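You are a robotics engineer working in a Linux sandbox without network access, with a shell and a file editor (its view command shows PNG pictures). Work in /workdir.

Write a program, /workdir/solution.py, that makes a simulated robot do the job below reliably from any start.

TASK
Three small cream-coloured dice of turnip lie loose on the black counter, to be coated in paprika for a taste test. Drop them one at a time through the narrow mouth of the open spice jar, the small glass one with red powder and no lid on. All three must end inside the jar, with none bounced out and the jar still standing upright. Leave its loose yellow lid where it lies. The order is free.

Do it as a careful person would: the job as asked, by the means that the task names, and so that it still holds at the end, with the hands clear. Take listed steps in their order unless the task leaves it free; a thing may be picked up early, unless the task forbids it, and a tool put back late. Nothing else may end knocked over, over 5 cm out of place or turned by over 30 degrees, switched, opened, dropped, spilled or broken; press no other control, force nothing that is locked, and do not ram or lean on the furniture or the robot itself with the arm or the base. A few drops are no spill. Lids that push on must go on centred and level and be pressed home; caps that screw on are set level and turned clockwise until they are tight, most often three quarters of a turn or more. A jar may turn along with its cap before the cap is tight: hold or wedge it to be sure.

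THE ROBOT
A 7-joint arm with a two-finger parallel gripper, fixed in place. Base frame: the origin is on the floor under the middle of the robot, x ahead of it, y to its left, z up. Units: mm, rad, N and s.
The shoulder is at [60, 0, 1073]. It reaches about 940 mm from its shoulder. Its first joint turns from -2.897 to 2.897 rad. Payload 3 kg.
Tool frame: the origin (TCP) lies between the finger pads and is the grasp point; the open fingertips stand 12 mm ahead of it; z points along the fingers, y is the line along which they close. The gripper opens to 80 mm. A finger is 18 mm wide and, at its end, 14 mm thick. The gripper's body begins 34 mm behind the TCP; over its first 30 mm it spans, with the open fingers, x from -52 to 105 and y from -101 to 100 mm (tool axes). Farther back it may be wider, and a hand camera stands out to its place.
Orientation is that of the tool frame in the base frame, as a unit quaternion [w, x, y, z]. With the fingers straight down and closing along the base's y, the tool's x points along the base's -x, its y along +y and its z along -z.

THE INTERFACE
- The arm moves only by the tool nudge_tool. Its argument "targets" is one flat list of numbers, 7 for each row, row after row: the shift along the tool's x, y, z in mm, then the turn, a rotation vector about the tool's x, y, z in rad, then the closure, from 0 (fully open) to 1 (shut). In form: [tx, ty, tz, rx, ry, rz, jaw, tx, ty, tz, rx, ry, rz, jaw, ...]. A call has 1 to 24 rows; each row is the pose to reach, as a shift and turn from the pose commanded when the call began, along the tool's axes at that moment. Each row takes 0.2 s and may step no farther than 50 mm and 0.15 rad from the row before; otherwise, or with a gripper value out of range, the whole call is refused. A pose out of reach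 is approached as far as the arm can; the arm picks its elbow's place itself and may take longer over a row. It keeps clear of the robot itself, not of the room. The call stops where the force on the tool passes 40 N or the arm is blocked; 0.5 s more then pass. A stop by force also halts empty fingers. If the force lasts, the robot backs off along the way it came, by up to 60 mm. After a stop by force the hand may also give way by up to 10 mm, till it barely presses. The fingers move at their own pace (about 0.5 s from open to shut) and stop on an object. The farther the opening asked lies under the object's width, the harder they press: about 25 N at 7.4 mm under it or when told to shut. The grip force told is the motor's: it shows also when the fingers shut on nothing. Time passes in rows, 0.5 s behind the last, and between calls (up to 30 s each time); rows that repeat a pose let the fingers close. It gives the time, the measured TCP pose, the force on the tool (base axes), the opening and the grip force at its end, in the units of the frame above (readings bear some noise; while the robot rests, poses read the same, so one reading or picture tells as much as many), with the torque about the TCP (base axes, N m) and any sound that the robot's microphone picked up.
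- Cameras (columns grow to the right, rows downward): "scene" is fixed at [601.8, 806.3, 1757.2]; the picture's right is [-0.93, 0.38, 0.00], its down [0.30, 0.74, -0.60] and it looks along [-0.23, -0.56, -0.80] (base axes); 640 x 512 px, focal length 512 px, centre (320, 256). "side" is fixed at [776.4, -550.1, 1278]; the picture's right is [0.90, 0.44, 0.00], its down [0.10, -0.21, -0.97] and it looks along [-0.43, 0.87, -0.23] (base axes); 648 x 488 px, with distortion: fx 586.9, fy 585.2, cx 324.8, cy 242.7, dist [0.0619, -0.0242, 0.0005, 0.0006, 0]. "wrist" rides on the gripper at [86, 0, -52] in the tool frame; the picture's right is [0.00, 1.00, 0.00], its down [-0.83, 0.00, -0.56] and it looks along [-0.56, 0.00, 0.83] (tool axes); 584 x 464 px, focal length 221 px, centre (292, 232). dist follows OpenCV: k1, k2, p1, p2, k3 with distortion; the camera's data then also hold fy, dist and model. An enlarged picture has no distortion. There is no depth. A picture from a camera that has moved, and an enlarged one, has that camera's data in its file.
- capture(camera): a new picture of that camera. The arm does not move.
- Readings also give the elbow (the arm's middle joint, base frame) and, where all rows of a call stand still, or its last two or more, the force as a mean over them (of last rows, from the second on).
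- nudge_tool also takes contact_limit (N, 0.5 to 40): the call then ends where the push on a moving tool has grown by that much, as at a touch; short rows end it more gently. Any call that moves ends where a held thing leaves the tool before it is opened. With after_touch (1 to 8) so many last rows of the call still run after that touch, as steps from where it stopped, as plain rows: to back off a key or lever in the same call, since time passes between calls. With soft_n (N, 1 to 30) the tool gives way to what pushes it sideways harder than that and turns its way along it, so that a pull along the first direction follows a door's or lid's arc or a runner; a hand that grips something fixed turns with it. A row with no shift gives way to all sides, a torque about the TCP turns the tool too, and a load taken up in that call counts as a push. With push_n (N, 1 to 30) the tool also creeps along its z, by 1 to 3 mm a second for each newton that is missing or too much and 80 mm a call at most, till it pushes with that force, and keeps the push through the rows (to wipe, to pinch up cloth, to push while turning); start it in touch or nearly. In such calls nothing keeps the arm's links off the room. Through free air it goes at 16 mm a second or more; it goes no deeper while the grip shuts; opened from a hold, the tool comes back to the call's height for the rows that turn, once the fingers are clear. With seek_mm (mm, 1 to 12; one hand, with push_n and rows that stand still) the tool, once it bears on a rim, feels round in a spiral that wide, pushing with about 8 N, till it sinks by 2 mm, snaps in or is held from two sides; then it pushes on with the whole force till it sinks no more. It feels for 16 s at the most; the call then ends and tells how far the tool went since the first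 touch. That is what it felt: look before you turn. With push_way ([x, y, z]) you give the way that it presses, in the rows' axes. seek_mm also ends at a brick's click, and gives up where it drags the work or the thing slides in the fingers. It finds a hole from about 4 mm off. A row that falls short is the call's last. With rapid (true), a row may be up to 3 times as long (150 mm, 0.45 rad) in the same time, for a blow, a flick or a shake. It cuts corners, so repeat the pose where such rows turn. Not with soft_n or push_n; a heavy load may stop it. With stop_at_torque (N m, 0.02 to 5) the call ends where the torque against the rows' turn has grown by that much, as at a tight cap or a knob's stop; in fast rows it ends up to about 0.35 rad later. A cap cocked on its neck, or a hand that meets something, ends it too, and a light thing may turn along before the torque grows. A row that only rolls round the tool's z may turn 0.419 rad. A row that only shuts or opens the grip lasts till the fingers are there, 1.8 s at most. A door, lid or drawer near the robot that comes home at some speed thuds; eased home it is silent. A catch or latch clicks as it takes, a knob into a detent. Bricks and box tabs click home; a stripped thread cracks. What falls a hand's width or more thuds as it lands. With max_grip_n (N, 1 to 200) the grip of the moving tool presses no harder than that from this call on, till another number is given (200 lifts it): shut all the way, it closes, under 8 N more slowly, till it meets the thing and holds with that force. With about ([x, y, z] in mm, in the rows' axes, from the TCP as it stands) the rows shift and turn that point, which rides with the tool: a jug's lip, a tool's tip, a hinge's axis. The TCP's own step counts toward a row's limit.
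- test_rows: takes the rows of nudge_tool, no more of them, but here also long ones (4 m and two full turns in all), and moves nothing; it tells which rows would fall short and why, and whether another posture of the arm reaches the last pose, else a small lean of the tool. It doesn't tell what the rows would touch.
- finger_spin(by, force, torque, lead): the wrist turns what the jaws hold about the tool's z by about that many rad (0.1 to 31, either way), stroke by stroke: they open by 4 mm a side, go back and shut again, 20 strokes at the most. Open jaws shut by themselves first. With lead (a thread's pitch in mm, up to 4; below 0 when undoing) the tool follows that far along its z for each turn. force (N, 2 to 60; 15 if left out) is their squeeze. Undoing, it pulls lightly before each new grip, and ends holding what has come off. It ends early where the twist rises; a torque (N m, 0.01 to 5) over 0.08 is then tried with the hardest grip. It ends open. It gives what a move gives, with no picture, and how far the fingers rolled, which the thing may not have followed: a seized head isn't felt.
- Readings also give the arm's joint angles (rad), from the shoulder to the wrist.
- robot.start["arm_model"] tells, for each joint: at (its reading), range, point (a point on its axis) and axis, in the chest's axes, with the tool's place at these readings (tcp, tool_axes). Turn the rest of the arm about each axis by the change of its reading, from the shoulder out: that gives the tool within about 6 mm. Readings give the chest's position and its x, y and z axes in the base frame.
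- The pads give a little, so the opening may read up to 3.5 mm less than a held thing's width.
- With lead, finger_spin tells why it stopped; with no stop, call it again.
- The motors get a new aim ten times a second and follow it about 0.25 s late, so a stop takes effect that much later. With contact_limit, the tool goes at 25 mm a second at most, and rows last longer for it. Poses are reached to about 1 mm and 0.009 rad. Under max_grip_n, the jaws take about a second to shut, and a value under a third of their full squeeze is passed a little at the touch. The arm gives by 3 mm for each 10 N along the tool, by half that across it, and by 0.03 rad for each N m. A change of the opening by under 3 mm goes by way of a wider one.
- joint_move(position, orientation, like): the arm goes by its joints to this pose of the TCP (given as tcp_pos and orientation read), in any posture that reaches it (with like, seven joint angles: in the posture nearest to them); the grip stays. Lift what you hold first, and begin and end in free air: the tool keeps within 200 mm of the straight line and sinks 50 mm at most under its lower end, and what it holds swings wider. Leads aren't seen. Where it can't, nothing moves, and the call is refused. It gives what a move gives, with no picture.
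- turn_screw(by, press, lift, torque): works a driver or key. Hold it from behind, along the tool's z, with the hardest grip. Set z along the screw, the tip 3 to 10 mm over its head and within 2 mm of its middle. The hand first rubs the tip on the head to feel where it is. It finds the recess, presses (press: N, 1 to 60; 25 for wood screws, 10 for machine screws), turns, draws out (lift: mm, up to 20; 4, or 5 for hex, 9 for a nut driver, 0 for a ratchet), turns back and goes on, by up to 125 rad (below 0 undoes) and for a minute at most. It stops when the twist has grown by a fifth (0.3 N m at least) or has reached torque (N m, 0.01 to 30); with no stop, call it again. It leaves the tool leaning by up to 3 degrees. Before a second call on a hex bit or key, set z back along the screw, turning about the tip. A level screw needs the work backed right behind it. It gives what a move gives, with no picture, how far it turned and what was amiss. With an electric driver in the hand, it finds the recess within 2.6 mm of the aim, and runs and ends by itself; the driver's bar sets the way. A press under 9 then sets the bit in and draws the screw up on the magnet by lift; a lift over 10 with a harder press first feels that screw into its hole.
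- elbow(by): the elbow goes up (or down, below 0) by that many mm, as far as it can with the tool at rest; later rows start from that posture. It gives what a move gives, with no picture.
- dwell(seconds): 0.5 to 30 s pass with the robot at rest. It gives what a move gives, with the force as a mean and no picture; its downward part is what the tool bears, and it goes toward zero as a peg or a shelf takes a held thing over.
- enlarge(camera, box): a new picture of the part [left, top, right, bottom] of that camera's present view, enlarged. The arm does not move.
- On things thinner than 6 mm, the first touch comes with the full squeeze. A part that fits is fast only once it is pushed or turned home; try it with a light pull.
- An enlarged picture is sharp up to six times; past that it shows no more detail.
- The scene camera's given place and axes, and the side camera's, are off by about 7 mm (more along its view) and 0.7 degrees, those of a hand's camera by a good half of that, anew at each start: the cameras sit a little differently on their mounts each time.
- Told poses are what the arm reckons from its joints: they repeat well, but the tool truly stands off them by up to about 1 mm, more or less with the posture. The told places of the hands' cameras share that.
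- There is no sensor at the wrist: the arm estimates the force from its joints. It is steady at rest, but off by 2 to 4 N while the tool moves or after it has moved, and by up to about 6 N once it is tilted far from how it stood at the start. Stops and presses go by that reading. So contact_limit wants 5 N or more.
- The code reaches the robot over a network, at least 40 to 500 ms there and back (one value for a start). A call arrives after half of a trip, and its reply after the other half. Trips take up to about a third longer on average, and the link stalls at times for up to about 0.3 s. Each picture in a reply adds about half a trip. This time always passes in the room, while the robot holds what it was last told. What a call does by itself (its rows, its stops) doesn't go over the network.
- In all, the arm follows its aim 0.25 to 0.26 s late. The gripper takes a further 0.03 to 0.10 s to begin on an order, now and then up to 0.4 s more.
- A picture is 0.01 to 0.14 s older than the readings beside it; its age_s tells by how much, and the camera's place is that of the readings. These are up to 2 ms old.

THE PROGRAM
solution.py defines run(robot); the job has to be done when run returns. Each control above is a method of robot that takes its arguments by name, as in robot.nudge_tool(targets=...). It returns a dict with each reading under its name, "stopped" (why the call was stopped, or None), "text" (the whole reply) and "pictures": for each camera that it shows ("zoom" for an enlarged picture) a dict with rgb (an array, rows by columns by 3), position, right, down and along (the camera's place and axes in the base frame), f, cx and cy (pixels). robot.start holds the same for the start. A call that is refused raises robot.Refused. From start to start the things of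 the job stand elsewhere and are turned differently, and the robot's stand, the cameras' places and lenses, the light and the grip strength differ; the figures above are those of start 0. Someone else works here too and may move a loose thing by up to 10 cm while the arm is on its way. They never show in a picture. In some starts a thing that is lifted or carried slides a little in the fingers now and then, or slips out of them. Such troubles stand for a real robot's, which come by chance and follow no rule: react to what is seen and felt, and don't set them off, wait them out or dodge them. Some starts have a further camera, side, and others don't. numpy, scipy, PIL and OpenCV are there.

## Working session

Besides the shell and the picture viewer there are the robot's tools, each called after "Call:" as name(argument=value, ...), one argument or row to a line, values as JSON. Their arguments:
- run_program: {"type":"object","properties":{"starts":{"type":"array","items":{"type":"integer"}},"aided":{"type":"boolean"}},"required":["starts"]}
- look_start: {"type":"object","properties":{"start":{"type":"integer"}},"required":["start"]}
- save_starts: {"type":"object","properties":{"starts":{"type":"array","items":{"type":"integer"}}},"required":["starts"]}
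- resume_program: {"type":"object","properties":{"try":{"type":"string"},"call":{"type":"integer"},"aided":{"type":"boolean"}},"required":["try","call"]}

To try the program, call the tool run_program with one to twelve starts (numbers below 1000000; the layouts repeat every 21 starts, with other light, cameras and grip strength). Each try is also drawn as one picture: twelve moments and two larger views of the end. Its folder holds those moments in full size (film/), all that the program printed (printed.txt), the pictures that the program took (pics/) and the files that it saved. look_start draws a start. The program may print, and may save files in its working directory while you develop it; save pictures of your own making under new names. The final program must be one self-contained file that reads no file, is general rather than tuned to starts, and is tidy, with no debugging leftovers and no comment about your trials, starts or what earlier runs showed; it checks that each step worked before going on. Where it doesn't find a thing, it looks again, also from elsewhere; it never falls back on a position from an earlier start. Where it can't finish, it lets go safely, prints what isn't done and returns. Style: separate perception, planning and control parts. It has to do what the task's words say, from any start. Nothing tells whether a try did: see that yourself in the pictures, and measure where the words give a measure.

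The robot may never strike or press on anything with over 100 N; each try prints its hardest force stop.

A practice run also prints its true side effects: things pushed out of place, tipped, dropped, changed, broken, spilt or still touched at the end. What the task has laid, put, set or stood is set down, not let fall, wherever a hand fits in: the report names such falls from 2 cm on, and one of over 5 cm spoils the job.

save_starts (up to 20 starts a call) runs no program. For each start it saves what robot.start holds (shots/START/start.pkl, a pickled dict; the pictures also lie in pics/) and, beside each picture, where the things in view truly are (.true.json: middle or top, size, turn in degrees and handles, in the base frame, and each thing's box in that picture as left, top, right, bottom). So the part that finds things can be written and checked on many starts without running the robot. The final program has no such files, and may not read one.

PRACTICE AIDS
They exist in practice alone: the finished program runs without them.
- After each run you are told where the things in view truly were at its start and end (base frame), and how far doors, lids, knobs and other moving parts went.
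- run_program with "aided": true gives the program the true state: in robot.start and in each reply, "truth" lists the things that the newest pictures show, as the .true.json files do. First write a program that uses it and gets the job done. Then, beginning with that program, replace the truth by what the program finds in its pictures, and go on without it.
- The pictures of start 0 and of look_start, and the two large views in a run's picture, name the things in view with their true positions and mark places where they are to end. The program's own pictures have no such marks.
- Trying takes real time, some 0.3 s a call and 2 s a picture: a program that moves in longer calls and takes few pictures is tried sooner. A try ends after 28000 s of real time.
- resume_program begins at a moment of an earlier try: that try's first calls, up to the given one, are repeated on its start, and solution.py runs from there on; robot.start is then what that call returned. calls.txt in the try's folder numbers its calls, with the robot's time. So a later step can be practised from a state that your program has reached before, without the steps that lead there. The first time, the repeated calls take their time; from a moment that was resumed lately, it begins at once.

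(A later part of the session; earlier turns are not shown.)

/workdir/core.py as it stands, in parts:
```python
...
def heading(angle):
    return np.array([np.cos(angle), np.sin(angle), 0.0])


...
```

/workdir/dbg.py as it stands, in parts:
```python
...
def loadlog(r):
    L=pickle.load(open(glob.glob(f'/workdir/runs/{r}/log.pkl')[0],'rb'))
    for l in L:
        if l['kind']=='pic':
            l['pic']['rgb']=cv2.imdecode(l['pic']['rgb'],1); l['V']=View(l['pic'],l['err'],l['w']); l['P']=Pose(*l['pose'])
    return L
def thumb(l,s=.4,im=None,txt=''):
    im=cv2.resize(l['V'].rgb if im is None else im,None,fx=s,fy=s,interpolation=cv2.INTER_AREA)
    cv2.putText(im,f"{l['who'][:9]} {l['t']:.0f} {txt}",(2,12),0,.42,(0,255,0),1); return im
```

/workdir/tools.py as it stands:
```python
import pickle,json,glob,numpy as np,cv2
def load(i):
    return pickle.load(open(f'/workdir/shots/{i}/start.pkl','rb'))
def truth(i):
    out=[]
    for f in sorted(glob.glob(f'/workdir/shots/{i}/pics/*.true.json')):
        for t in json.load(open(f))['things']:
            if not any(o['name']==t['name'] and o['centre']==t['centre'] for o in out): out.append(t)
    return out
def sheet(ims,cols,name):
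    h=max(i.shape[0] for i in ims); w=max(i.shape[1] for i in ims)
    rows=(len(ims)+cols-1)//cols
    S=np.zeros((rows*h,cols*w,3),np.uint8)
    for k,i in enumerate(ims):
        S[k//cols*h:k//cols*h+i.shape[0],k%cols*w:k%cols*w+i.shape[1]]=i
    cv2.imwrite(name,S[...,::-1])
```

```bash
cd /workdir && cat src/c_perc2.py src/d_plan.py
```

```text
@dataclass
class Die:
    """A die, as the convex body that fills its outlines."""
    corners: np.ndarray
    faces: np.ndarray  # rows (normal, offset), negative inside
    centre: np.ndarray
    diameter: float  # of the narrowest upright tube that it passes


def carve_die(sightings, guess, counter_z):
    """The die that (view, outline) pairs show, or None if they don't show one and the same die."""
    faces = [[0, 0, -1, counter_z], [0, 0, 1, -counter_z - DIE_TALLEST]]
    for view, outline in sightings:
        rays = view.rays(outline)
        normals = np.cross(rays, np.roll(rays, -1, 0))
        normals /= np.linalg.norm(normals, axis=1, keepdims=True)
        normals *= -np.sign(normals @ rays.mean(0))[:, None]
        faces.extend(np.c_[normals, -normals @ view.place])
    faces = np.array(faces)
    trials = plane_grid(at_height(guess, counter_z + 6), 12, 2.0).reshape(-1, 3)
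    inner = trials[(trials @ faces[:, :3].T + faces[:, 3]).max(1).argmin()]
    try:
        corners = HalfspaceIntersection(faces, inner).intersections
        volume = ConvexHull(corners).volume
    except QhullError:
        return None
    for view, outline in sightings:
        carved = cv2.contourArea(silhouette(view, corners).astype(np.float32))
        if carved < 0.88 * cv2.contourArea(outline.astype(np.float32)):
            return None
    centre, radius = enclosing_circle(corners)
    if not (8.5 < radius < 16.5 and 1500 < volume < 9000):
        return None
    return Die(corners, faces, at_height(centre, counter_z + DIE_MIDDLE), 2 * radius)


def die_in_mouth(view, jar):
    """The die that has lodged in the jar's mouth, taken as an upright prism, or None."""
    outline = outline_in_mouth(view, jar)
    if outline is None:
        return None
    middle_z = jar[2] + JAR_HEIGHT + 4
    waist = view.on_level(outline, middle_z)
    corners = np.vstack([waist - DIE_MIDDLE * UP, waist + DIE_MIDDLE * UP])
    centre, radius = enclosing_circle(corners)
    return Die(corners, ConvexHull(corners).equations, at_height(centre, middle_z), 2 * radius)


def silhouette(view, corners):
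    return cv2.convexHull(view.project(corners).astype(np.float32))[:, 0].astype(float)


def outline_centre(view, outline, z):
    return at_height(enclosing_circle(view.on_level(outline, z))[0], z)


def base_of(die):
    """Corners of the slice of a die that lies next to the counter."""
    floor = die.corners[:, 2].min()
    faces = np.vstack([die.faces, [0, 0, 1, -floor - 1.0]])
    return HalfspaceIntersection(faces, at_height(die.centre, floor + 0.5)).intersections


# ---- The die in the fingers ----------------------------------------------------------

def edge_crossing(view, marks, shifts, softness):
    """Steepness of the picture across marks (pairs of points along an edge), for shifts in space."""
    along = view.project(marks[:, 1]) - view.project(marks[:, 0])
    along /= np.linalg.norm(along, axis=1, keepdims=True)
    sigma = softness * view.focal / view.depth(marks[0, 0])
    down, right = (view.sample(slope, marks[:, 0] + shifts)[0]
                   for slope in np.gradient(blur(view.rgb, sigma), axis=(0, 1)))
    return sigma * np.linalg.norm(right * along[:, 1:] - down * along[:, :1], axis=-1)


def edge_marks(view, die, count=120):
    """Marks on the edges that a view shows along a die's outline, or None if it isn't there."""
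    outline = silhouette(view, die.corners)
    loop = np.vstack([outline, outline[:1]])
    run = np.r_[0, np.cumsum(np.linalg.norm(np.diff(loop, axis=0), axis=1))]
    stops = np.linspace(0, run[-1], count, endpoint=False)[:, None] + [0, 4]
    pixels = np.stack([np.interp(stops, run, axis, period=run[-1]) for axis in loop.T], -1)
    marks = view.place + view.rays(pixels) * view.depth(die.centre)
    inward = marks.mean((0, 1)) - marks[:, 0]
    shifts = np.arange(-0.8, 2.5, 0.05)[:, None, None] * inward / np.linalg.norm(inward, axis=1, keepdims=True)
    crossing = edge_crossing(view, marks, shifts, 0.12)
    crisp = crossing.max(0) > np.maximum(7, 3 * np.median(crossing, 0))
    marks += shifts[crossing.argmax(0), np.arange(count), None]
    return marks[crisp] if crisp.mean() > 0.55 else None


def marks_shift(view, marks):
    """The shift across the line of sight that lays marks on edges, and the share that then lie on one."""
    sight = marks.mean((0, 1)) - view.place
    across = np.stack([view.axes[:, 0], np.cross(sight / np.linalg.norm(sight), view.axes[:, 0])])
    shifts = plane_grid(np.zeros(3), 5, 0.1)[..., :2].reshape(-1, 2) @ across
    crossing = edge_crossing(view, marks, shifts[:, None], 0.3)
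    best = (crossing / (crossing + 30)).mean(1).argmax()
    return shifts[best], (crossing[best] > 8).mean()


def seen_past_rim(view, marks, jar):
    """Those marks on a die in the jar's mouth that its near wall doesn't hide."""
    crossings = view.on_level(view.project(marks[:, 0]), jar[2] + JAR_HEIGHT)
    behind = view.depth(crossings) > view.depth(marks[:, 0]) - 2
    return marks[behind | (flat_distance(crossings, jar) < MOUTH_RADIUS - 2)]


# ---- The counter and what else is on it ----------------------------------------------

def dark(view):
    return blur(view.rgb[..., 0], 1.2) < 105


class Surroundings:
    """The counter's extent, and how far points are from anything paler than the counter."""

    def __init__(self, views, jar):
        self.counter_z = jar[2]
        grid = plane_grid(jar, 900, 6.0)
        votes, shown = map(np.array, zip(*[view.sample(dark(view).astype(np.float32), grid)
                                           for view in views]))
        bare = ((votes * shown).sum(0) > 0.6 * shown.sum(0)).astype(np.uint8)
        count, labels = cv2.connectedComponents(cv2.morphologyEx(bare, cv2.MORPH_OPEN, disc(2)))
        near_jar = np.bincount(labels[flat_distance(grid, jar) < 150], minlength=count + 1)
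        cells = grid[labels == 1 + near_jar[1:].argmax()][:, :2]
        cells = np.vstack([cells, plane_grid(jar, 20, 40.0).reshape(-1, 3)[:, :2]])
        self.borders = ConvexHull(cells).equations
        self.maps = []
        for view in views:
            self.add(view)

    def inset(self, points):
        """How far inside the counter's edge points lie."""
        return -(points[..., :2] @ self.borders[:, :2].T + self.borders[:, 2]).max(-1)

    def add(self, view):
        pixels = np.indices(view.rgb.shape[:2])[::-1].transpose(1, 2, 0).astype(float)
        spots = view.on_level(pixels, self.counter_z)
        floor = (self.inset(spots) < 8) & (flat_distance(spots, SHOULDER) < 950)
        free = dark(view) | floor | ~view.shows(pixels)
        self.maps.append((view, cv2.distanceTransform(free.astype(np.uint8), cv2.DIST_L2, 3)))

    def clearance(self, points):
        """Distance of points from clutter, by the view that shows the widest gap."""
        widest = np.full(len(points), -1.0)
        for view, gaps in self.maps:
            gap, shown = view.sample(gaps, points[None])
            widest = np.maximum(widest, np.where(shown[0], gap[0] * view.depth(points) / view.focal, -1))
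        return np.where(widest < 0, 100.0, widest)


# ======================================================================================
# Planning
# ======================================================================================

TIP_HEIGHTS = (4.0, 6.0, 8.0)  # over the counter; the higher the grip, the deeper the die enters
TIP_OVER_RIM = 2.2
TRAVEL_HEIGHT = JAR_HEIGHT + 20.0
JAW_PLAY = 7.0  # between each open finger and the die


def box_points(xs, ys, zs, step=9.0):
    """Points on the surface of a box."""
    ticks = [np.linspace(a, b, int(np.ceil(abs(b - a) / step)) + 1) for a, b in (xs, ys, zs)]
    points = np.stack(np.meshgrid(*ticks), -1).reshape(-1, 3)
    return points[((points == points.min(0)) | (points == points.max(0))).any(1)]


def hand_body():
    palm = box_points((-1, 1), (-102, 102), (-108, -34), 12.0)
    palm[:, 0] *= np.interp(palm[:, 2], [-108, -34], [29, 20])
    housing = box_points((-52, -26), (-17, 17), (-81, -43))
    camera = box_points((-13, 13), (-13, 13), (-26, 1)) @ CAMERA_AXES.T + CAMERA_PLACE
    stalk = np.linspace([28, 0, -90], [82, 0, -67], 8)
    flange = [46 * heading(a) - z * UP for a in np.arange(0, 6.2, 0.4) for z in (108, 140, 175)]
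    return np.vstack([palm, housing, camera, stalk + [0, 6, 0], stalk - [0, 6, 0], flange])


HAND_BODY = hand_body()


def finger_points(opening):
    tip = box_points((-PAD_HALF_WIDTH, PAD_HALF_WIDTH), (0, FINGER_THICKNESS), (PAD_HEEL, FINGERTIP))
    knuckle = box_points((-11, 11), (12, 27), (-34, -17), 15.0)
    finger = np.vstack([tip, knuckle]) + [0, opening / 2, 0]
    return np.vstack([finger, finger * [1, -1, 1]])


def hand_points(opening):
    return np.vstack([finger_points(opening), HAND_BODY])


OPEN_HAND = hand_points(FULL_OPENING)


def lowest(pose, points=OPEN_HAND):
    return pose.to_base(points)[:, 2].min()


def lifted_clear(pose, counter_z):
    """The pose, raised if need be till the whole hand passes over the jar."""
    return pose.at(pose.place + UP * max(0.0, counter_z + TRAVEL_HEIGHT - lowest(pose)))


def wrist_place(pose):
    along = pose.axes[:, 2]
    behind = pose.place - WRIST_BACK * along
    inward = SHOULDER - behind
    inward -= (inward @ along) * along
    return behind + WRIST_OFFSET * inward / np.linalg.norm(inward)


def in_reach(pose):
    stretch = np.linalg.norm(wrist_place(pose) - SHOULDER)
    roll = pose.yaw - bearing(pose.place)
    return 260 < stretch < UPPER_ARM + FOREARM - 5 and ROLL_RANGE[0] < roll < ROLL_RANGE[1]


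def forearm_points(pose):
    """Points along the underside of wrist and forearm, with the elbow up."""
    wrist = wrist_place(pose)
    span = np.linalg.norm(wrist - SHOULDER)
    along = (wrist - SHOULDER) / span
    ahead = min((UPPER_ARM ** 2 - FOREARM ** 2 + span ** 2) / (2 * span), UPPER_ARM)
    side = np.cross(along, UP) / np.linalg.norm(np.cross(along, UP))
    elbow = SHOULDER + ahead * along + np.sqrt(UPPER_ARM ** 2 - ahead ** 2) * np.cross(side, along)
    line = np.vstack([np.linspace(pose.to_base(-WRIST_BACK * UP), wrist, 4), np.linspace(wrist, elbow, 14)])
    return np.vstack([line + 90 * np.sin(a) * side - 75 * np.cos(a) * UP for a in np.linspace(-1.5, 1.5, 9)])


def jar_clearance(points, jar):
    """Least distance of points from the jar."""
    radial, height = flat_distance(points, jar), points[:, 2] - jar[2]
    return min(np.hypot(np.maximum(radial - radius, 0), np.maximum(height - top, 0)).min()
               for radius, top in ((JAR_RADIUS, JAR_SHOULDER), (NECK_RADIUS, JAR_HEIGHT)))


def crowding(clearances, wanted):
    """Cost of points that are nearer to something than wanted."""
    return float((np.clip(1 - np.asarray(clearances) / wanted, 0, 1) ** 2).sum())


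def leaning(place, yaw, lean):
    return Pose(np.array(place, float), yaw).tipped(lean)


def turn_between(a, b):
    return abs(a.yaw - b.yaw) + np.linalg.norm(a.lean - b.lean)


# ---- Postures ------------------------------------------------------------------------

ROUND_THE_MAST = [(1.35, -1.1, 1.2, 1.9, 0.5, 1.9, 1.2),  # the hand goes behind the shoulder,
                  (1.4, -1.35, 0.3, 1.4, 0.3, 1.9, 0.7),  # up,
                  (1.3, -1.2, 0.0, 1.4, 0.2, 1.9, 0.5)]  # and over the shoulder


def ready_postures(direction, joints, elbow, place):
    """Joint angles that lead to the working posture: elbow up, in front of the mast, fingers down."""
    ready = (min(direction, 1.2), -0.15, 0.0, 1.7, 0.0, 1.6, 0.0)
    forearm = (place - elbow) * [1, 1, 0]
    mast_to_the_left = np.cross(forearm / np.linalg.norm(forearm), MAST - elbow)[2]
    if mast_to_the_left > 80 or place[0] > 0:
        return [ready]
    backed_off = np.add(joints, [0.0, 0.0, 0.35, 0.0, 0.0, 0.0, 0.0])
    return [backed_off, *ROUND_THE_MAST, ready]


def tool_at(arm_model, joints):
    """The tool's place, from the chest, and its turn at given joint angles."""
    place = np.array(arm_model["tcp"], float)
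    axes = Rotation.from_matrix(np.transpose(arm_model["tool_axes"]))
    for k in reversed(range(len(joints))):
        turn = Rotation.from_rotvec((joints[k] - arm_model["at"][k]) * np.array(arm_model["axis"][k]))
        place, axes = turn.apply(place - arm_model["point"][k]) + arm_model["point"][k], turn * axes
    return place, axes


# ---- Viewpoints ----------------------------------------------------------------------

def survey_poses(direction, counter_z, spread, radius=505.0, height=380.0, lean=0.0):
    """High poses that look outward over the counter."""
    return [leaning(at_height(SHOULDER + radius * heading(direction + turn), counter_z + height),
                    direction + turn, lean) for turn in spread]


def calibration_poses(jar):
    """Poses that see the counter round the jar with the camera turned and tilted in many ways."""
    direction = bearing(jar)
    middle = at_height(SHOULDER + 540 * heading(direction), jar[2])
    return [leaning(middle + height * UP - back * heading(direction + roll), direction + roll, lean)
            for roll, lean, height, back in ((-1.3, 0.0, 240, 40), (0.0, 0.4, 200, -40),
                                             (1.3, 0.0, 200, 20), (2.6, 0.4, 240, -20))]


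def lookout_poses(jar, yaw):
    """Poses high over the jar's last place that show where it may have been put."""
    radius = min(flat_distance(jar, SHOULDER), 640.0)
    middle = at_height(SHOULDER + radius * heading(bearing(jar)), jar[2] + 240)
    return [Pose(middle + out * heading(bearing(jar)), yaw + turn) for out, turn in ((0, 0.0), (60, 0.5))]


def viewpoints(target, toward_eye, now, around, lens_place, over_counter):
    """Pairs (crowding, pose), the best first, whose camera sees a target from a given direction."""
    counter_z, ranked = around.counter_z, []
    yaws = np.r_[now.yaw, bearing(target) + np.arange(-1.75, 3.4, 0.25)]
    for yaw, lean in itertools.product(yaws, (0.0, 0.3, 0.6, 0.8)):
        pose = leaning(np.zeros(3), yaw, lean)
        sight = -toward_eye @ pose.axes @ CAMERA_AXES
        if sight[2] <= 0 or abs(sight[0] / sight[2]) > 1.0 or not -0.75 < sight[1] / sight[2] < 0.12:
            continue
        eye = pose.to_base(lens_place)
        eye_z = counter_z + TRAVEL_HEIGHT + eye[2] - lowest(pose)
        distance = max((eye_z - target[2]) / toward_eye[2], 110.0)
        pose = pose.at(target + distance * toward_eye - eye)
        if not in_reach(pose):
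            continue
        crowd = crowding(around.clearance(pose.to_base(HAND_BODY[::3])), 15.0)
        cost = turn_between(pose, now) + 1.5 * lean + 0.1 * crowd
        if over_counter:
            cost += 3 * crowding(around.inset(pose.place), 60.0)
        ranked.append((cost, crowd, pose))
    ranked.sort(key=lambda entry: entry[0])
    return [(crowd, pose) for _, crowd, pose in ranked]


def jar_in_sightline(target, toward_eye, jar):
    line = target + np.arange(-20.0, 160.0, 4.0)[:, None] * toward_eye
    return jar_clearance(line, jar) < 15


def slant_directions(target, jar):
    """Directions from which to see a die's sides, starting on the robot's side."""
    turns = np.radians([180, 150, 210, 120, 240, 90, 270, 60, 300])
    directions = [0.62 * heading(bearing(target) + turn) + 0.785 * UP for turn in turns]
    return [direction for direction in directions if not jar_in_sightline(target, direction, jar)]


# ---- Grasps --------------------------------------------------------------------------

@dataclass
class Grasp:
    pose: Pose
    width: float
    cost: float

    @property
    def opening(self):
        return self.width + 2 * JAW_PLAY


PAD = np.array([[x, 0.0, z] for x in np.arange(-PAD_HALF_WIDTH, PAD_HALF_WIDTH + 0.5)
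                for z in np.arange(PAD_HEEL, FINGERTIP + 0.5)])


def place_pads(die, yaw, lean, tip_z):
    """Centre the pads on a die: the pose, the width between them and the area that they bear on."""
    pose = leaning(np.zeros(3), yaw, lean)
    pad = pose.to_base(PAD)
    heights = pad[:, 2] - pad[:, 2].min()
    pose = pose.at(at_height(die.centre - pad[heights < 7].mean(0), tip_z - pad[:, 2].min()))
    closing = pose.axes[:, 1]
    slope = die.faces[:, :3] @ closing
    slope[abs(slope) < 1e-6] = 1e-6
    crossing = -(pose.to_base(PAD) @ die.faces[:, :3].T + die.faces[:, 3]) / slope
    left, right = crossing[:, slope < 0].max(1), crossing[:, slope > 0].min(1)
    meets = right > left
    if not meets.any():
        return pose, die.diameter, 0.0
    width = right[meets].max() - left[meets].min()
    middle = (right[meets].max() + left[meets].min()) / 2
    area = np.exp(-(width - (right - left)[meets & (heights < 9)]) / 1.2).sum()
    return pose.at(pose.place + middle * closing), width, area


def fit_grasp(die, yaw, lean, counter_z):
    """The grasp at the best height; its cost is low where the pads meet broad, parallel sides."""
    options = [(tip, *place_pads(die, yaw, lean, counter_z + tip)) for tip in TIP_HEIGHTS]
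    widest = max(width for _, _, width, _ in options)
    tightness = np.interp(2 * MOUTH_RADIUS - die.diameter, [1.3, 2.5], [1.0, 0.15])
    return min((Grasp(pose, width, 0.35 * widest - np.log(0.5 + area) - 0.3 * tightness * tip)
                for tip, pose, width, area in options), key=lambda grasp: grasp.cost)


def plan_grasps(die, jar, around, tried):
    """Grasps, the best first, that keep the hand off jar, counter and clutter and differ from tried poses."""
    counter_z, grasps = around.counter_z, []
    tried = np.array([pose.yaw for pose in tried if flat_distance(pose.place, die.centre) < 25])
    yaws = bearing(die.centre) + np.arange(*ROLL_RANGE, np.radians(4))
    for yaw, lean in itertools.product(yaws, np.radians([0, -10, 10, -20, 20, 30, 38, 44, 49])):
        if not in_reach(leaning(die.centre - 10 * heading(bearing(die.centre)), yaw, lean)):
            continue
        grasp = fit_grasp(die, yaw, lean, counter_z)
        if not in_reach(grasp.pose) or not in_reach(lifted_clear(grasp.pose, counter_z)):
            continue
        fingers = grasp.pose.to_base(finger_points(grasp.opening))
        body = grasp.pose.to_base(HAND_BODY)
        arm = forearm_points(grasp.pose)
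        gap = jar_clearance(np.vstack([fingers, body, arm]), jar)
        if gap < 5 or body[:, 2].min() < counter_z + 5 or arm[:, 2].min() < counter_z + 15:
            continue
        body = body[flat_distance(body, jar) > 45]
        fingers = fingers[flat_distance(fingers, die.centre) > 20]
        grasp.cost += (1.6 * abs(lean) + 3.0 * crowding(gap, 22.0)
                       + 0.05 * crowding(around.clearance(body), 18.0)
                       + 0.5 * crowding(around.clearance(fingers), 5.0)
                       + 0.1 * abs(yaw - bearing(die.centre) - 0.4)
                       + 1.5 * (abs(tried - yaw) < 0.25).sum())
        grasps.append(grasp)
    return sorted(grasps, key=lambda grasp: grasp.cost)


def mouth_grasps(die, jar):
    """Grasps, the best first, of a die that has lodged in the mouth."""
    grasps = []
    yaws = bearing(jar) + np.arange(*ROLL_RANGE, np.radians(4))
    for yaw, lean in itertools.product(yaws, (0.0, 0.3, 0.6)):
        pose, width, area = place_pads(die, yaw, lean, jar[2] + JAR_HEIGHT + TIP_OVER_RIM)
        if in_reach(pose) and in_reach(lifted_clear(pose, jar[2])):
            cost = 0.35 * width - np.log(0.5 + area) + 4 * lean + 0.1 * abs(yaw - bearing(jar) - 0.4)
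            grasps.append(Grasp(pose, width, cost))
    return sorted(grasps, key=lambda grasp: grasp.cost)


def poking_poses(jar):
    """Poses with one finger of the open hand down the jar's neck."""
    fingertip = np.array([0.0, (FULL_OPENING + FINGER_THICKNESS) / 2, FINGERTIP])
    poses = [Pose(np.zeros(3), bearing(jar) + roll) for roll in (0.0, 1.5, -1.5)]
    return [pose.at(jar + (JAR_HEIGHT - 12) * UP - pose.to_base(fingertip * [1, side, 1]))
            for pose in poses for side in (1, -1)]


# ---- Letting go ----------------------------------------------------------------------

@dataclass
class Load:
    """The die in the fingers; its points are in the tool frame."""
    level: Pose  # a pose in which it lies flat on the counter
    corners: np.ndarray = None
    base: np.ndarray = None
    marks: np.ndarray = None

    def moved(self, shift):
        return Load(self.level, self.corners + shift, self.base + shift, self.marks + shift)


def over_mouth(pose, load, jar):
    """Shift a pose till the die, and its base most of all, is centred in the mouth, fingertips just over it."""
    whole, base = (enclosing_circle(pose.to_base(points))[0] for points in (load.corners, load.base))
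    rise = jar[2] + JAR_HEIGHT + TIP_OVER_RIM - lowest(pose, PAD)
    return pose.at(pose.place + np.r_[jar[:2] - (0.3 * whole + 0.7 * base), rise])


def wedging_risk(pose, load):
    """By how much the die outgrows the mouth if it tips a little either way as it goes in."""
    radius = max(enclosing_circle(pose.tipped(tip).to_base(load.corners))[1] for tip in (-0.14, 0.0, 0.14))
    return max(2 * (radius - MOUTH_RADIUS) + 0.8, 0.0)


def drop_poses(load, jar, now):
    """Release poses, the best first; the die is tipped the way that it passes the neck most easily."""
    ranked = []
    yaws = np.r_[now.yaw, bearing(jar) + np.arange(-1.75, 3.4, 0.25)]
    for tip in (0.0, -0.07, 0.07, -0.14, 0.14, -0.3, 0.3):
        tipped = load.level.tipped(tip)
        cost = 6 * wedging_risk(tipped, load) + 8 * abs(tip) + 30 * tip ** 2
        for yaw in yaws:
            pose = over_mouth(tipped.swung(yaw - tipped.yaw), load, jar)
            if in_reach(pose) and in_reach(lifted_clear(pose, jar[2])):
                ranked.append((cost + abs(yaw - now.yaw), pose))
    return [pose for _, pose in sorted(ranked, key=lambda entry: entry[0])]


def parking_poses(level, near, jar, around):
    """Poses, the best first, that set the held die down where it is easy to take from any side."""
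    spots = plane_grid(at_height(near, around.counter_z + DIE_MIDDLE), 300, 15.0).reshape(-1, 3)
    spots = spots[(around.inset(spots) > 45) & (flat_distance(spots, jar) > 90)]
    cost = (flat_distance(spots, near) + 4 * np.maximum(0, flat_distance(spots, SHOULDER) - 700)
            + 3 * np.maximum(0, 150 - flat_distance(spots, jar))
            + 3 * np.maximum(0, 80 - around.inset(spots))
            + 8 * np.maximum(0, 60 - around.clearance(spots)))
    ranked, hand = [], hand_points(45.0)
    for k, turn in itertools.product(np.argsort(cost)[:40], (0.0, 0.8, -0.8, 1.6, -1.6)):
        pose = level.swung(bearing(spots[k]) - bearing(level.place) + turn)
        pose = pose.at(at_height(spots[k], level.place[2]))
        points = pose.to_base(hand)
        if in_reach(pose) and jar_clearance(np.vstack([points, forearm_points(pose)]), jar) > 15:
            points = points[flat_distance(points, jar) > 45]
            ranked.append((cost[k] + 30 * abs(turn) + 5 * crowding(around.clearance(points), 18.0), pose))
    return [pose for _, pose in sorted(ranked, key=lambda entry: entry[0])]
```

```bash
cd /workdir && cat src/e_ctrl.py; cat src/z_debug.py
```

```text
# ======================================================================================
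# Control
# ======================================================================================

GRIP_FORCE = 6.0
TOUCH_FORCE = 9.0
MOST_SLIDE = 0.8
MOST_ROUNDS = 16


class Setback(Exception):
    """A step didn't work; the job looks round again and carries on."""


class Arm:
    """Moves the tool between poses and takes pictures."""

    def __init__(self, robot):
        self.robot = robot
        self.reading = robot.start
        self.closure = 0.0
        self.counter_z = COUNTER_Z
        self.mount_error = np.zeros(6)
        self.aim = self._measure(bearing(robot.start["tcp_pos"]) + np.mean(ROLL_RANGE))

    def _measure(self, yaw_near):
        w, x, y, z = self.reading["orientation"]
        return Pose.from_axes(self.reading["tcp_pos"], Rotation.from_quat([x, y, z, w]).as_matrix(), yaw_near)

    @property
    def pose(self):
        return self._measure(self.aim.yaw)

    @property
    def opening(self):
        return self.reading["gripper_width"]

    def _rows(self, poses):
        rows, last = [], np.zeros(3)
        for pose in poses:
            turn = Rotation.from_matrix(self.aim.axes.T @ pose.axes).as_rotvec()
            if np.linalg.norm(turn - last) > np.pi:
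                turn *= 1 - 2 * np.pi / np.linalg.norm(turn)
            last = turn
            rows += [*self.aim.to_tool(pose.place), *turn, self.closure]
        return [float(value) for value in rows]

    def _follow(self, poses, **options):
        """Run poses as rows; the aim is kept in step with what the arm reports."""
        for first in range(0, len(poses), 22):
            part = poses[first:first + 22]
            self.reading = self.robot.nudge_tool(targets=self._rows(part), **options)
            reached = self._measure(self.aim.yaw + (part[-1].yaw - self.aim.yaw) / 2)
            miss = np.linalg.norm(reached.place - part[-1].place)
            if self.reading["stopped"] or miss > 4 or turn_between(reached, part[-1]) > 0.05:
                self.aim = reached
                raise Setback(self.reading["stopped"] or "the arm fell short of a pose")
            self.aim = part[-1].toward(reached, 0.4)

    @staticmethod
    def _line(start, goal, step):
        length = max(np.linalg.norm(goal.place - start.place) / step, turn_between(start, goal) / 0.13)
        count = int(np.ceil(1.25 * length)) + 1
        speeds = np.minimum(1.0, np.minimum(np.arange(count) + 1, count - np.arange(count)) / (0.2 * count))
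        return [start.toward(goal, share) for share in np.cumsum(speeds) / speeds.sum()]

    def _route(self, goal, step):
        """Straight up out of the things on the counter, then over them to the goal."""
        start = lifted_clear(self.aim, self.counter_z)
        rise = self._line(self.aim, start, step) if start.place[2] > self.aim.place[2] + 2 else []
        return rise + [lifted_clear(pose, self.counter_z) for pose in self._line(start, goal, step)]

    def get_ready(self, direction):
        """Take up the working posture, facing a direction; a waypoint that is refused is left out."""
        start = self.robot.start
        postures = ready_postures(direction, self.reading["joint angles"], self.reading["elbow"], self.pose.place)
        for joints in postures:
            place, turn = tool_at(start["arm_model"], joints)
            with contextlib.suppress(self.robot.Refused):
                self.reading = self.robot.joint_move(position=(place + start["chest position"]).tolist(),
                                                     orientation=np.roll(turn.as_quat(), 1).tolist(),
                                                     like=[float(angle) for angle in joints])
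                self.aim = self._measure(bearing(self.reading["tcp_pos"]))

    def can_reach(self, goal):
        """Whether the arm gets over a pose and then down to it."""
        route = self._route(lifted_clear(goal, self.counter_z), 40.0)
        poses = [route[k] for k in np.linspace(0, len(route) - 1, min(len(route), 20)).astype(int)]
        return "every row is in reach" in self.robot.test_rows(targets=self._rows(poses + [goal]))["text"]

    def first_reachable(self, options, pose_of=lambda option: option, tries=8):
        return next((option for option in options[:tries] if self.can_reach(pose_of(option))), None)

    def travel(self, goal):
        self._follow(self._route(goal, 28.0 if self.closure == 1.0 else 42.0))

    def shift(self, goal, **options):
        self._follow(self._line(self.aim, goal, 25.0), **options)

    def lower(self, goal):
        """Go down to a pose, stopping at any touch."""
        self.shift(goal, contact_limit=TOUCH_FORCE)

    def settle(self, goal, tolerance):
        """Correct the tool's place till it is within a tolerance of the goal, seen from above."""
        for _ in range(6):
            if flat_distance(self.pose.place, goal.place) < tolerance:
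                return
            self._follow([goal])

    def open_to(self, opening):
        self.closure = float(np.clip(1 - opening / FULL_OPENING, 0.0, 0.99))
        self._follow([self.aim] * 3)

    def grip(self):
        """Shut the fingers gently till they press and rest."""
        self.closure = 1.0
        for _ in range(5):
            before = self.opening
            self._follow([self.aim] * 4, max_grip_n=GRIP_FORCE)
            if self.reading["finger_force"] > 0.5 * GRIP_FORCE and before - self.opening < 1.0:
                return

    def holds_die(self):
        return self.closure == 1.0 and 9 < self.opening < 30

    @property
    def lens_place(self):
        return CAMERA_PLACE + CAMERA_AXES @ self.mount_error[:3]

    def look(self):
        return View(self.robot.capture(camera="wrist")["pictures"]["wrist"], self.mount_error, self.opening)

    def look_closely(self, point, half):
        """An enlarged wrist view that spans half mm to each side of a point."""
        lens = self.robot.start["pictures"]["wrist"]
        pose = self.pose
        axes = pose.axes @ CAMERA_AXES
        view = View({**lens, "position": pose.to_base(CAMERA_PLACE), "right": axes[:, 0],
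                     "down": axes[:, 1], "along": axes[:, 2]}, self.mount_error)
        size = np.array(view.rgb.shape[1::-1])
        reach = np.clip(half * view.focal * np.linalg.norm(point - view.place) / view.depth(point) ** 2, 38, 200)
        middle = np.clip(view.project(point), reach, size - reach)
        box = [int(value) for value in (*(middle - reach), *(middle + reach))]
        picture = self.robot.enlarge(camera="wrist", box=box)["pictures"]["zoom"]
        return View(picture, self.mount_error, self.opening)


class Job:
    """Looks round, takes a die, drops it in, and so on till the counter is clear."""

    def __init__(self, robot):
        self.arm = Arm(robot)
        self.direction = self.first_direction(robot.start["pictures"])
        self.calibrated = False
        self.jar = None
        self.mouth_clear = False
        self.around = None
        self.load = None
        self.inside = 0
        self.waiting = []  # places where dice were seen that the hand has not been to yet
        self.tried_places = []
        self.tried_grasps = []
        self.regrasps = 0  # since the last die went in
        self.not_dice = []

    def first_direction(self, pictures):
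        """Where the start pictures suggest that the things are."""
        views = [View(pictures["scene"]), View(pictures["wrist"], opening=self.arm.opening)]
        jar = find_jar(views[:1], COUNTER_Z)
        if jar is not None:
            return bearing(jar)
        spots = [spot for view in views for spot in pale_spots(view, COUNTER_Z)]
        return bearing(np.median(spots, 0) if spots else self.arm.pose.place)

    # ---- Looking round ----

    def views_from(self, poses):
        views = []
        for pose in poses:
            reachable = self.arm.first_reachable([pose, pose.swung(0.6), pose.swung(-0.6)])
            if reachable is not None:
                self.arm.travel(reachable)
                views.append(self.arm.look())
        return views

    def locate_jar(self, views):
        jar = find_jar(views, self.arm.counter_z) if views else None
        if jar is None:
            raise Setback("the jar is not in sight")
        if self.jar is None or flat_distance(jar, self.jar) > 15:
            self.jar, self.mouth_clear = jar, False
        self.direction = bearing(self.jar)

    def survey(self, thorough):
        """Find the jar and the dice afresh; returns the dice's places, those seen just now first."""
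        arm = self.arm
        arm.open_to(FULL_OPENING)
        if not self.calibrated:
            arm.get_ready(self.direction)
        spread = [-0.4, 0.0, 0.4] if bearing(arm.pose.place) < self.direction else [0.4, 0.0, -0.4]
        poses = survey_poses(self.direction, arm.counter_z, spread)
        if thorough:
            wider = np.linspace(-0.7, 0.7, 5) * np.sign(spread[0])
            poses += survey_poses(self.direction, arm.counter_z, wider, 560.0, 300.0, 0.25)
        views = self.views_from(poses)
        self.locate_jar(views)
        if not self.calibrated:
            views += self.views_from(calibration_poses(self.jar))
            self.calibrate(views)
        self.around = Surroundings(views, self.jar)
        places = [place for place in find_dice(views, arm.counter_z) if self.could_be_die(place)]
        return places + [old for old in self.waiting if all(flat_distance(old, new) > 20 for new in places)]

    def could_be_die(self, place):
        refuted = sum(flat_distance(place, other) < 12 for other in self.not_dice)
        return self.around.inset(place) > -5 and flat_distance(place, self.jar) > JAR_RADIUS + 6 and refuted < 2

    def calibrate(self, views):
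        found = calibrate(views, SHOULDER + 570 * heading(self.direction))
        if found is None:
            raise Setback("the wrist camera could not be calibrated")
        self.arm.mount_error, self.arm.counter_z = found
        self.calibrated = True
        self.jar = at_height(self.jar, self.arm.counter_z)

    def go_to_see(self, target, toward_eye, most_crowding=np.inf):
        arm = self.arm
        options = viewpoints(target, toward_eye, arm.aim, self.around, arm.lens_place, arm.holds_die())
        pose = arm.first_reachable([pose for crowd, pose in options if crowd <= most_crowding], tries=4)
        if pose is not None:
            arm.travel(pose)
        return pose is not None

    def measure_jar(self):
        """Look down the jar's neck till the camera is over its axis; returns a die lodged there, if any."""
        self.mouth_clear = False
        for _ in range(4):
            rim = self.jar + JAR_HEIGHT * UP
            if not self.go_to_see(rim, UP):
                raise Setback("the jar is out of reach")
            view = self.arm.look_closely(rim, 28)
            axis = jar_axis(view, self.jar)
            if axis is None:
                self.locate_jar(self.views_from(lookout_poses(self.jar, self.arm.aim.yaw)))
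                continue
            self.jar = axis
            if flat_distance(axis, view.place) < 4:
                lodged = die_in_mouth(view, axis)
                self.mouth_clear = lodged is None
                return lodged
        raise Setback("the jar's mouth could not be measured")

    def hover(self, pose):
        """Go over a pose; returns whether the jar still stands where it was measured."""
        over = lifted_clear(pose, self.arm.counter_z)
        self.arm.travel(over)
        if jar_seems_moved(self.arm.look(), self.jar):
            before = self.jar
            self.measure_jar()
            if flat_distance(before, self.jar) > 1.5:
                return False
            self.arm.travel(over)
        return True

    def study_die(self, place):
        """Outline a die from above and from three sides; returns the sightings and the die."""
        arm, sightings, done = self.arm, [], []
        waiting = [UP] + slant_directions(place, self.jar)
        misses = 0
        while waiting and len(sightings) < 4 and misses < 4:
            gaps = [min([np.linalg.norm(way - other) for other in done], default=0) for way in waiting]
            toward_eye = waiting.pop(int(np.argmax(np.round(gaps, 2))))
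            if not self.go_to_see(place, toward_eye, 4.0 if done else np.inf):
                continue
            view = arm.look_closely(place, 26)
            outline = die_outline(view, place)
            if outline is None:
                misses += 1
                continue
            if not sightings:
                place = outline_centre(view, outline, place[2])
                self.around.add(arm.look())
            sightings.append((view, outline))
            done.append(toward_eye)
        die = carve_die(sightings, place, arm.counter_z) if len(sightings) > 1 else None
        if die is None:
            self.not_dice.append(place)
            raise Setback("a close look shows no die there")
        return sightings, die

    # ---- Taking a die ----

    def reach_for(self, grasps):
        """Lower the open fingers round a die, by the best grasp that is in reach; returns its pose."""
        arm = self.arm
        grasp = arm.first_reachable(grasps, lambda grasp: grasp.pose, tries=20)
        if grasp is None:
            raise Setback("no grasp is in reach and clear")
        if not self.hover(grasp.pose):
            raise Setback("the jar has been moved")
        self.tried_grasps.append(grasp.pose)
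        arm.open_to(grasp.opening)
        arm.lower(grasp.pose)
        return grasp.pose

    def pick(self, place):
        arm = self.arm
        sightings, die = self.study_die(place)
        self.inside = min(self.inside, DICE - 1)
        pose = self.reach_for(plan_grasps(die, self.jar, self.around, self.tried_grasps))
        view = arm.look_closely(die.centre, 20)
        outline = die_outline(view, die.centre)
        if outline is not None:
            die = carve_die(sightings + [(view, outline)], die.centre, arm.counter_z)
        marks = die and edge_marks(view, die)
        if marks is None:
            raise Setback("the die is not between the fingers")
        arm.lower(fit_grasp(die, pose.yaw, -pose.lean @ heading(pose.yaw), arm.counter_z).pose)
        arm.grip()
        view = arm.look_closely(die.centre, 20)
        shift, match = marks_shift(view, marks)
        if not arm.holds_die() or match < 0.6 or np.linalg.norm(shift) > 2.0:
            arm.open_to(die.diameter + 2 * JAW_PLAY)
            raise Setback("the die does not sit squarely in the fingers")
        slid = shift * [1, 1, 0]
        self.load = Load(arm.pose, *map(view.tool.to_tool, (die.corners + slid, base_of(die) + slid, marks + shift)))

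    # ---- Dropping it in ----

    def check_load(self):
        """Follow the die's small shifts in the fingers and refuse larger ones; returns the view."""
        arm = self.arm
        if not arm.holds_die():
            raise Setback("the die has left the fingers")
        view = arm.look_closely(arm.pose.to_base(self.load.corners).mean(0), 20)
        shift, match = marks_shift(view, seen_past_rim(view, view.tool.to_base(self.load.marks), self.jar))
        x, y, z = shift @ view.tool.axes
        if np.hypot(np.hypot(x, z), y / 2) > MOST_SLIDE * (1 + 0.5 * self.regrasps) or match < 0.5:
            self.regrasps += 1
            raise Setback("the die has shifted in the fingers")
        self.load = self.load.moved(np.array([x, y, z]))
        return view

    def carry_to_mouth(self):
        """Bring the die over the jar; returns the pose in which to let go."""
        arm = self.arm
        for _ in range(3):
            if self.measure_jar() is not None:
                raise Setback("the jar's mouth is blocked")
            release = arm.first_reachable(drop_poses(self.load, self.jar, arm.aim))
            if release is None:
                raise Setback("the jar's mouth is out of reach")
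            if self.hover(release):
                reading_error = arm.pose.place - self.check_load().tool.place
                release = over_mouth(release, self.load, self.jar)
                return release.at(release.place + reading_error * [1, 1, 0])
        raise Setback("the jar does not stay put")

    def drop(self):
        """Lead the die into the mouth as far as the fingers allow, and let it go."""
        arm = self.arm
        release = self.carry_to_mouth()
        depth = self.jar[2] + JAR_HEIGHT - lowest(release, self.load.corners)
        poised = release.at(release.place + (depth + 1.5) * UP)
        arm.lower(poised)
        arm.settle(poised, 0.3)
        arm.lower(release)
        arm.settle(release, 0.5)
        self.check_load()
        self.mouth_clear = False
        arm.open_to(arm.opening + 12)
        self.inside += 1
        self.clear_mouth()
        self.regrasps = 0
        print(f"{self.inside} of {DICE} dice are in the jar")

    def clear_mouth(self):
        """Look into the mouth; a lodged die is taken out for another try, or eased on if it sits deep."""
        arm = self.arm
        lodged = self.measure_jar()
        if lodged is None:
            return
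        self.reach_for(mouth_grasps(lodged, self.jar))
        arm.grip()
        if arm.holds_die():
            self.inside = max(self.inside - 1, 0)
            self.load = Load(arm.pose.at(arm.pose.place - (JAR_HEIGHT - 7) * UP))
            raise Setback("a die had lodged in the mouth")
        if self.measure_jar() is not None:
            self.ease_in()

    def ease_in(self):
        """Nudge a die down the neck with one fingertip."""
        arm = self.arm
        poke = arm.first_reachable(poking_poses(self.jar))
        if poke is not None:
            arm.travel(lifted_clear(poke, arm.counter_z))
            arm.open_to(FULL_OPENING)
            arm.settle(lifted_clear(poke, arm.counter_z), 0.5)
            arm.lower(poke)
        if self.measure_jar() is not None:
            raise Setback("a die is stuck in the neck")

    # ---- Setbacks ----

    def put_down(self):
        """Set the held die on a free place of the counter."""
        arm, level = self.arm, self.load.level
        pose = arm.first_reachable(parking_poses(level, arm.pose.place, self.jar, self.around))
        if pose is None:
            raise Setback("there is no free place for the die")
        arm.travel(lifted_clear(pose, arm.counter_z))
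        try:
            arm.lower(pose.at(pose.place + 0.5 * UP))
        except Setback:
            if arm.pose.place[2] > pose.place[2] + 12:
                raise
        arm.open_to(arm.opening + 2 * JAW_PLAY)

    def clear_hand(self):
        """Empty the hand and raise it over the things."""
        arm = self.arm
        if arm.holds_die() and self.load is not None:
            self.put_down()
        self.load = None
        arm.shift(lifted_clear(arm.aim, arm.counter_z))

    # ---- The whole job ----

    def next_die(self, thorough):
        """Drop one die in; returns False if none is in sight."""
        places = self.survey(thorough)
        if not self.mouth_clear:
            self.clear_mouth()
        if not places:
            return False
        place = min(places, key=lambda p: sum(flat_distance(p, tried) < 30 for tried in self.tried_places))
        self.waiting = [other for other in places if other is not place]
        self.tried_places.append(place)
        self.pick(place)
        self.drop()
        return True

    def run(self):
        thorough = False
        for _ in range(MOST_ROUNDS):
            try:
                self.clear_hand()
                found = self.next_die(thorough)
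                if not found and (thorough or self.inside >= DICE):
                    return
                thorough = not found
            except Setback as why:
                print(f"setback: {why}")
                thorough = self.around is None

    def leave(self):
        for _ in range(3):
            try:
                return self.clear_hand()
            except Setback as why:
                print(f"setback: {why}")


def run(robot):
    job = Job(robot)
    try:
        job.run()
    except robot.Refused as why:
        print(f"the robot refused a call: {why}")
    job.leave()
    if job.inside >= DICE and job.mouth_clear:
        print("done: all three dice are in the jar")
    else:
        print(f"not done: {job.inside} of {DICE} dice were dropped in"
              + ("" if job.mouth_clear else ", and the jar's mouth was not seen clear"))


# ---- debugging
import pickle as _pk, sys as _sys
_LOG=[]
def _wrap(cls,name,note):
    f=getattr(cls,name)
    def g(self,*a,**k):
        r=f(self,*a,**k); note(self,r,*a,**k); return r
    setattr(cls,name,g)
def _wf(name,note):
    f=globals()[name]
    def g(*a,**k):
        r=f(*a,**k); note(r,*a,**k); return r
    globals()[name]=g
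def _pic(self,r,*a,**k):
    _LOG.append(dict(kind='pic',who=_sys._getframe(2).f_code.co_name,zoom=r.focal>300,t=self.reading['t'],
        pic=dict(rgb=cv2.imencode('.png',r.rgb)[1],f=r.focal,cx=r.centre[0]+.5,cy=r.centre[1]+.5,position=r.told_place,right=r.told_axes[:,0],down=r.told_axes[:,1],along=r.told_axes[:,2]),
        err=self.mount_error,z=self.counter_z,pose=(self.pose.place,self.pose.yaw,self.pose.lean),w=self.opening,closure=self.closure,args=a))
_wrap(Arm,'look',_pic); _wrap(Arm,'look_closely',_pic)
_wrap(Job,'calibrate',lambda s,r,*a: print('  cal',s.arm.mount_error[:3].round(1),np.degrees(s.arm.mount_error[3:]).round(2),round(s.arm.counter_z,2)))
_wrap(Job,'survey',lambda s,r,*a: print('  survey t',s.arm.reading['t'],'jar',s.jar[:2].round(),[p[:2].round().tolist() for p in r]))
def _cv(r,si,*a):
    if r is not None: _LOG.append(dict(kind='die',corners=r.corners,faces=r.faces,centre=r.centre,n=len(si)))
    print('  carve',len(si),None if r is None else (r.centre[:2].round(1).tolist(),round(r.diameter,1)))
_wf('carve_die',_cv)
def _cs(r,v,c,*a): print('  shift',(r[0]@v.tool.axes).round(2),'match',round(r[1],2),'w',v.opening); _LOG.append(dict(kind='shift',contour=c[:,0],r=r))
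_wf('marks_shift',_cs)
_wf('edge_marks',lambda r,*a: print('  marks',None if r is None else len(r)))
_wrap(Job,'carry_to_mouth',lambda s,r: print('  tip',round(np.degrees(-r.lean@heading(r.yaw)+s.load.level.lean@heading(s.load.level.yaw))),'risk',round(wedging_risk(s.load.level,s.load),2),round(wedging_risk(r,s.load),2),'depth',round(s.jar[2]+100-lowest(r,s.load.base),1)))
def _jm(r,v,j):
    _LOG.append(dict(kind='moved',jar=j,r=r))
    if r: print('  jar seems moved')
_wf('jar_seems_moved',_jm)
def _gr(s,r):
    p=s.pose; print('  grip w',s.opening,'F',s.reading['finger_force'],'roll',round(np.degrees(p.yaw-bearing(p.place))),'lean',round(np.degrees(-p.lean@heading(p.yaw))),'tip',round(lowest(p,PAD)-s.counter_z,1),'t',s.reading['t'])
_wrap(Arm,'grip',_gr)
_wrap(Arm,'settle',lambda s,r,g,tol: print('  settle',g.to_tool(s.pose.place).round(2),'t',s.reading['t']))
_wrap(Arm,'can_reach',lambda s,r,g: r or print('  unreachable',g.place.round(),round(np.degrees(g.yaw-bearing(g.place))),np.degrees(g.lean).round()))
_wrap(Arm,'get_ready',lambda s,r,d: print('  ready t',s.reading['t'],s.reading['joint angles']))
_run=run
def run(robot):
    try: _run(robot)
    finally: _pk.dump(_LOG,open('log.pkl','wb'))
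```

```bash
cd /workdir && cat dbg.py show.py; ls; ls tries 2>/dev/null | tail -30
```

```text
from tools import *
import core
from core import *
def loadlog(r):
    L=pickle.load(open(glob.glob(f'/workdir/runs/{r}/log.pkl')[0],'rb'))
    for l in L:
        if l['kind']=='pic':
            l['pic']['rgb']=cv2.imdecode(l['pic']['rgb'],1); l['V']=View(l['pic'],l['err'],l['w']); l['P']=Pose(*l['pose'])
    return L
def thumb(l,s=.4,im=None,txt=''):
    im=cv2.resize(l['V'].rgb if im is None else im,None,fx=s,fy=s,interpolation=cv2.INTER_AREA)
    cv2.putText(im,f"{l['who'][:9]} {l['t']:.0f} {txt}",(2,12),0,.42,(0,255,0),1); return im
from dbg import *
import sys
# usage: show.py scale cols run:t0-t1[:who,who] ...
ims=[]
for spec in sys.argv[3:]:
    p=spec.split(':'); L=loadlog(p[0]); t0,t1=map(float,p[1].split('-')); who=p[2].split(',') if len(p)>2 else None
    for k,l in enumerate(L):
        if l['kind']=='pic' and t0<=l['t']<=t1 and (who is None or any(l['who'].startswith(w) for w in who)):
            im=l['V'].rgb.copy()
            if k+1<len(L) and L[k+1]['kind']=='shift':
                for q in l['V'].project(L[k+1]['contour'])[::2]: cv2.circle(im,tuple(int(v) for v in q),2,(255,0,255),-1)
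            ims.append(thumb(l,float(sys.argv[1]),im,p[0][-3:]))
print(len(ims)); sheet(ims[:30],int(sys.argv[2]),'pics/a.png')
base_explore.py
build.sh
cal17.pkl
cal_test.py
core.py
dbg.py
fk.py
hull_test.py
models.pkl
pics
runs
shots
show.py
solution.py
src
start0
t_cam.py
t_cyl.py
t_enc.py
t_enc2.py
t_exp.py
t_grasp.py
t_jar.py
t_jar2.py
t_mast.py
t_mast2.py
t_mv.py
t_out.py
t_shape.py
t_shear.py
t_spots.py
t_trk.py
tools.py
```

```bash
cd /workdir && ls runs | tail -30; cat > t_rel.py <<'E'
from dbg import *
import sys,os
ims=[]
for r in sorted(os.listdir('runs')):
    if not (r.startswith('028') or r.startswith('022')): continue
    try: L=loadlog(r)
    except Exception as e: continue
    P=[l for l in L if l['kind']=='pic']
    for k,l in enumerate(P):
        if l['who']=='check_load' and P[k-1]['who']=='check_load':
            lean=np.degrees(-l['P'].lean@heading(l['P'].yaw))
            ims.append((lean,r,l,P[k-2]))
ims.sort(key=lambda e:e[0])
print([round(e[0]) for e in ims])
sel=[ims[i] for i in np.linspace(0,len(ims)-1,8).astype(int)]
out=[]
for lean,r,l,h in sel:
    out.append(cv2.resize(thumb(h,.6,txt=f'{r[-3:]} {lean:.0f}'),(350,280))); out.append(cv2.resize(thumb(l,.5,txt=f'{r[-3:]} {lean:.0f}'),(350,280)))
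sheet(out,4,'pics/a.png')
E
python3 t_rel.py
```

```text
015_start46
016_start15
016_start25
016_start32
016_start46
017_start25
017_start32
017_start46
021_start113
021_start134
021_start141
021_start15
021_start151
021_start46
022_start141
022_start46
022_start51
022_start54
022_start55
022_start56
023_start54
024_start54
025_start42
026_start50
027_start53
028_start58
028_start60
028_start61
028_start62
028_start76
[-20, -20, -20, -11, -10, -8, -8, -8, -8, -8, -4, 0, 0, 0, 0, 0, 0, 0, 0, 0, 0, 0, 0, 0, 0, 0, 0, 4, 4, 4, 8, 8, 8, 9, 10, 49]
```

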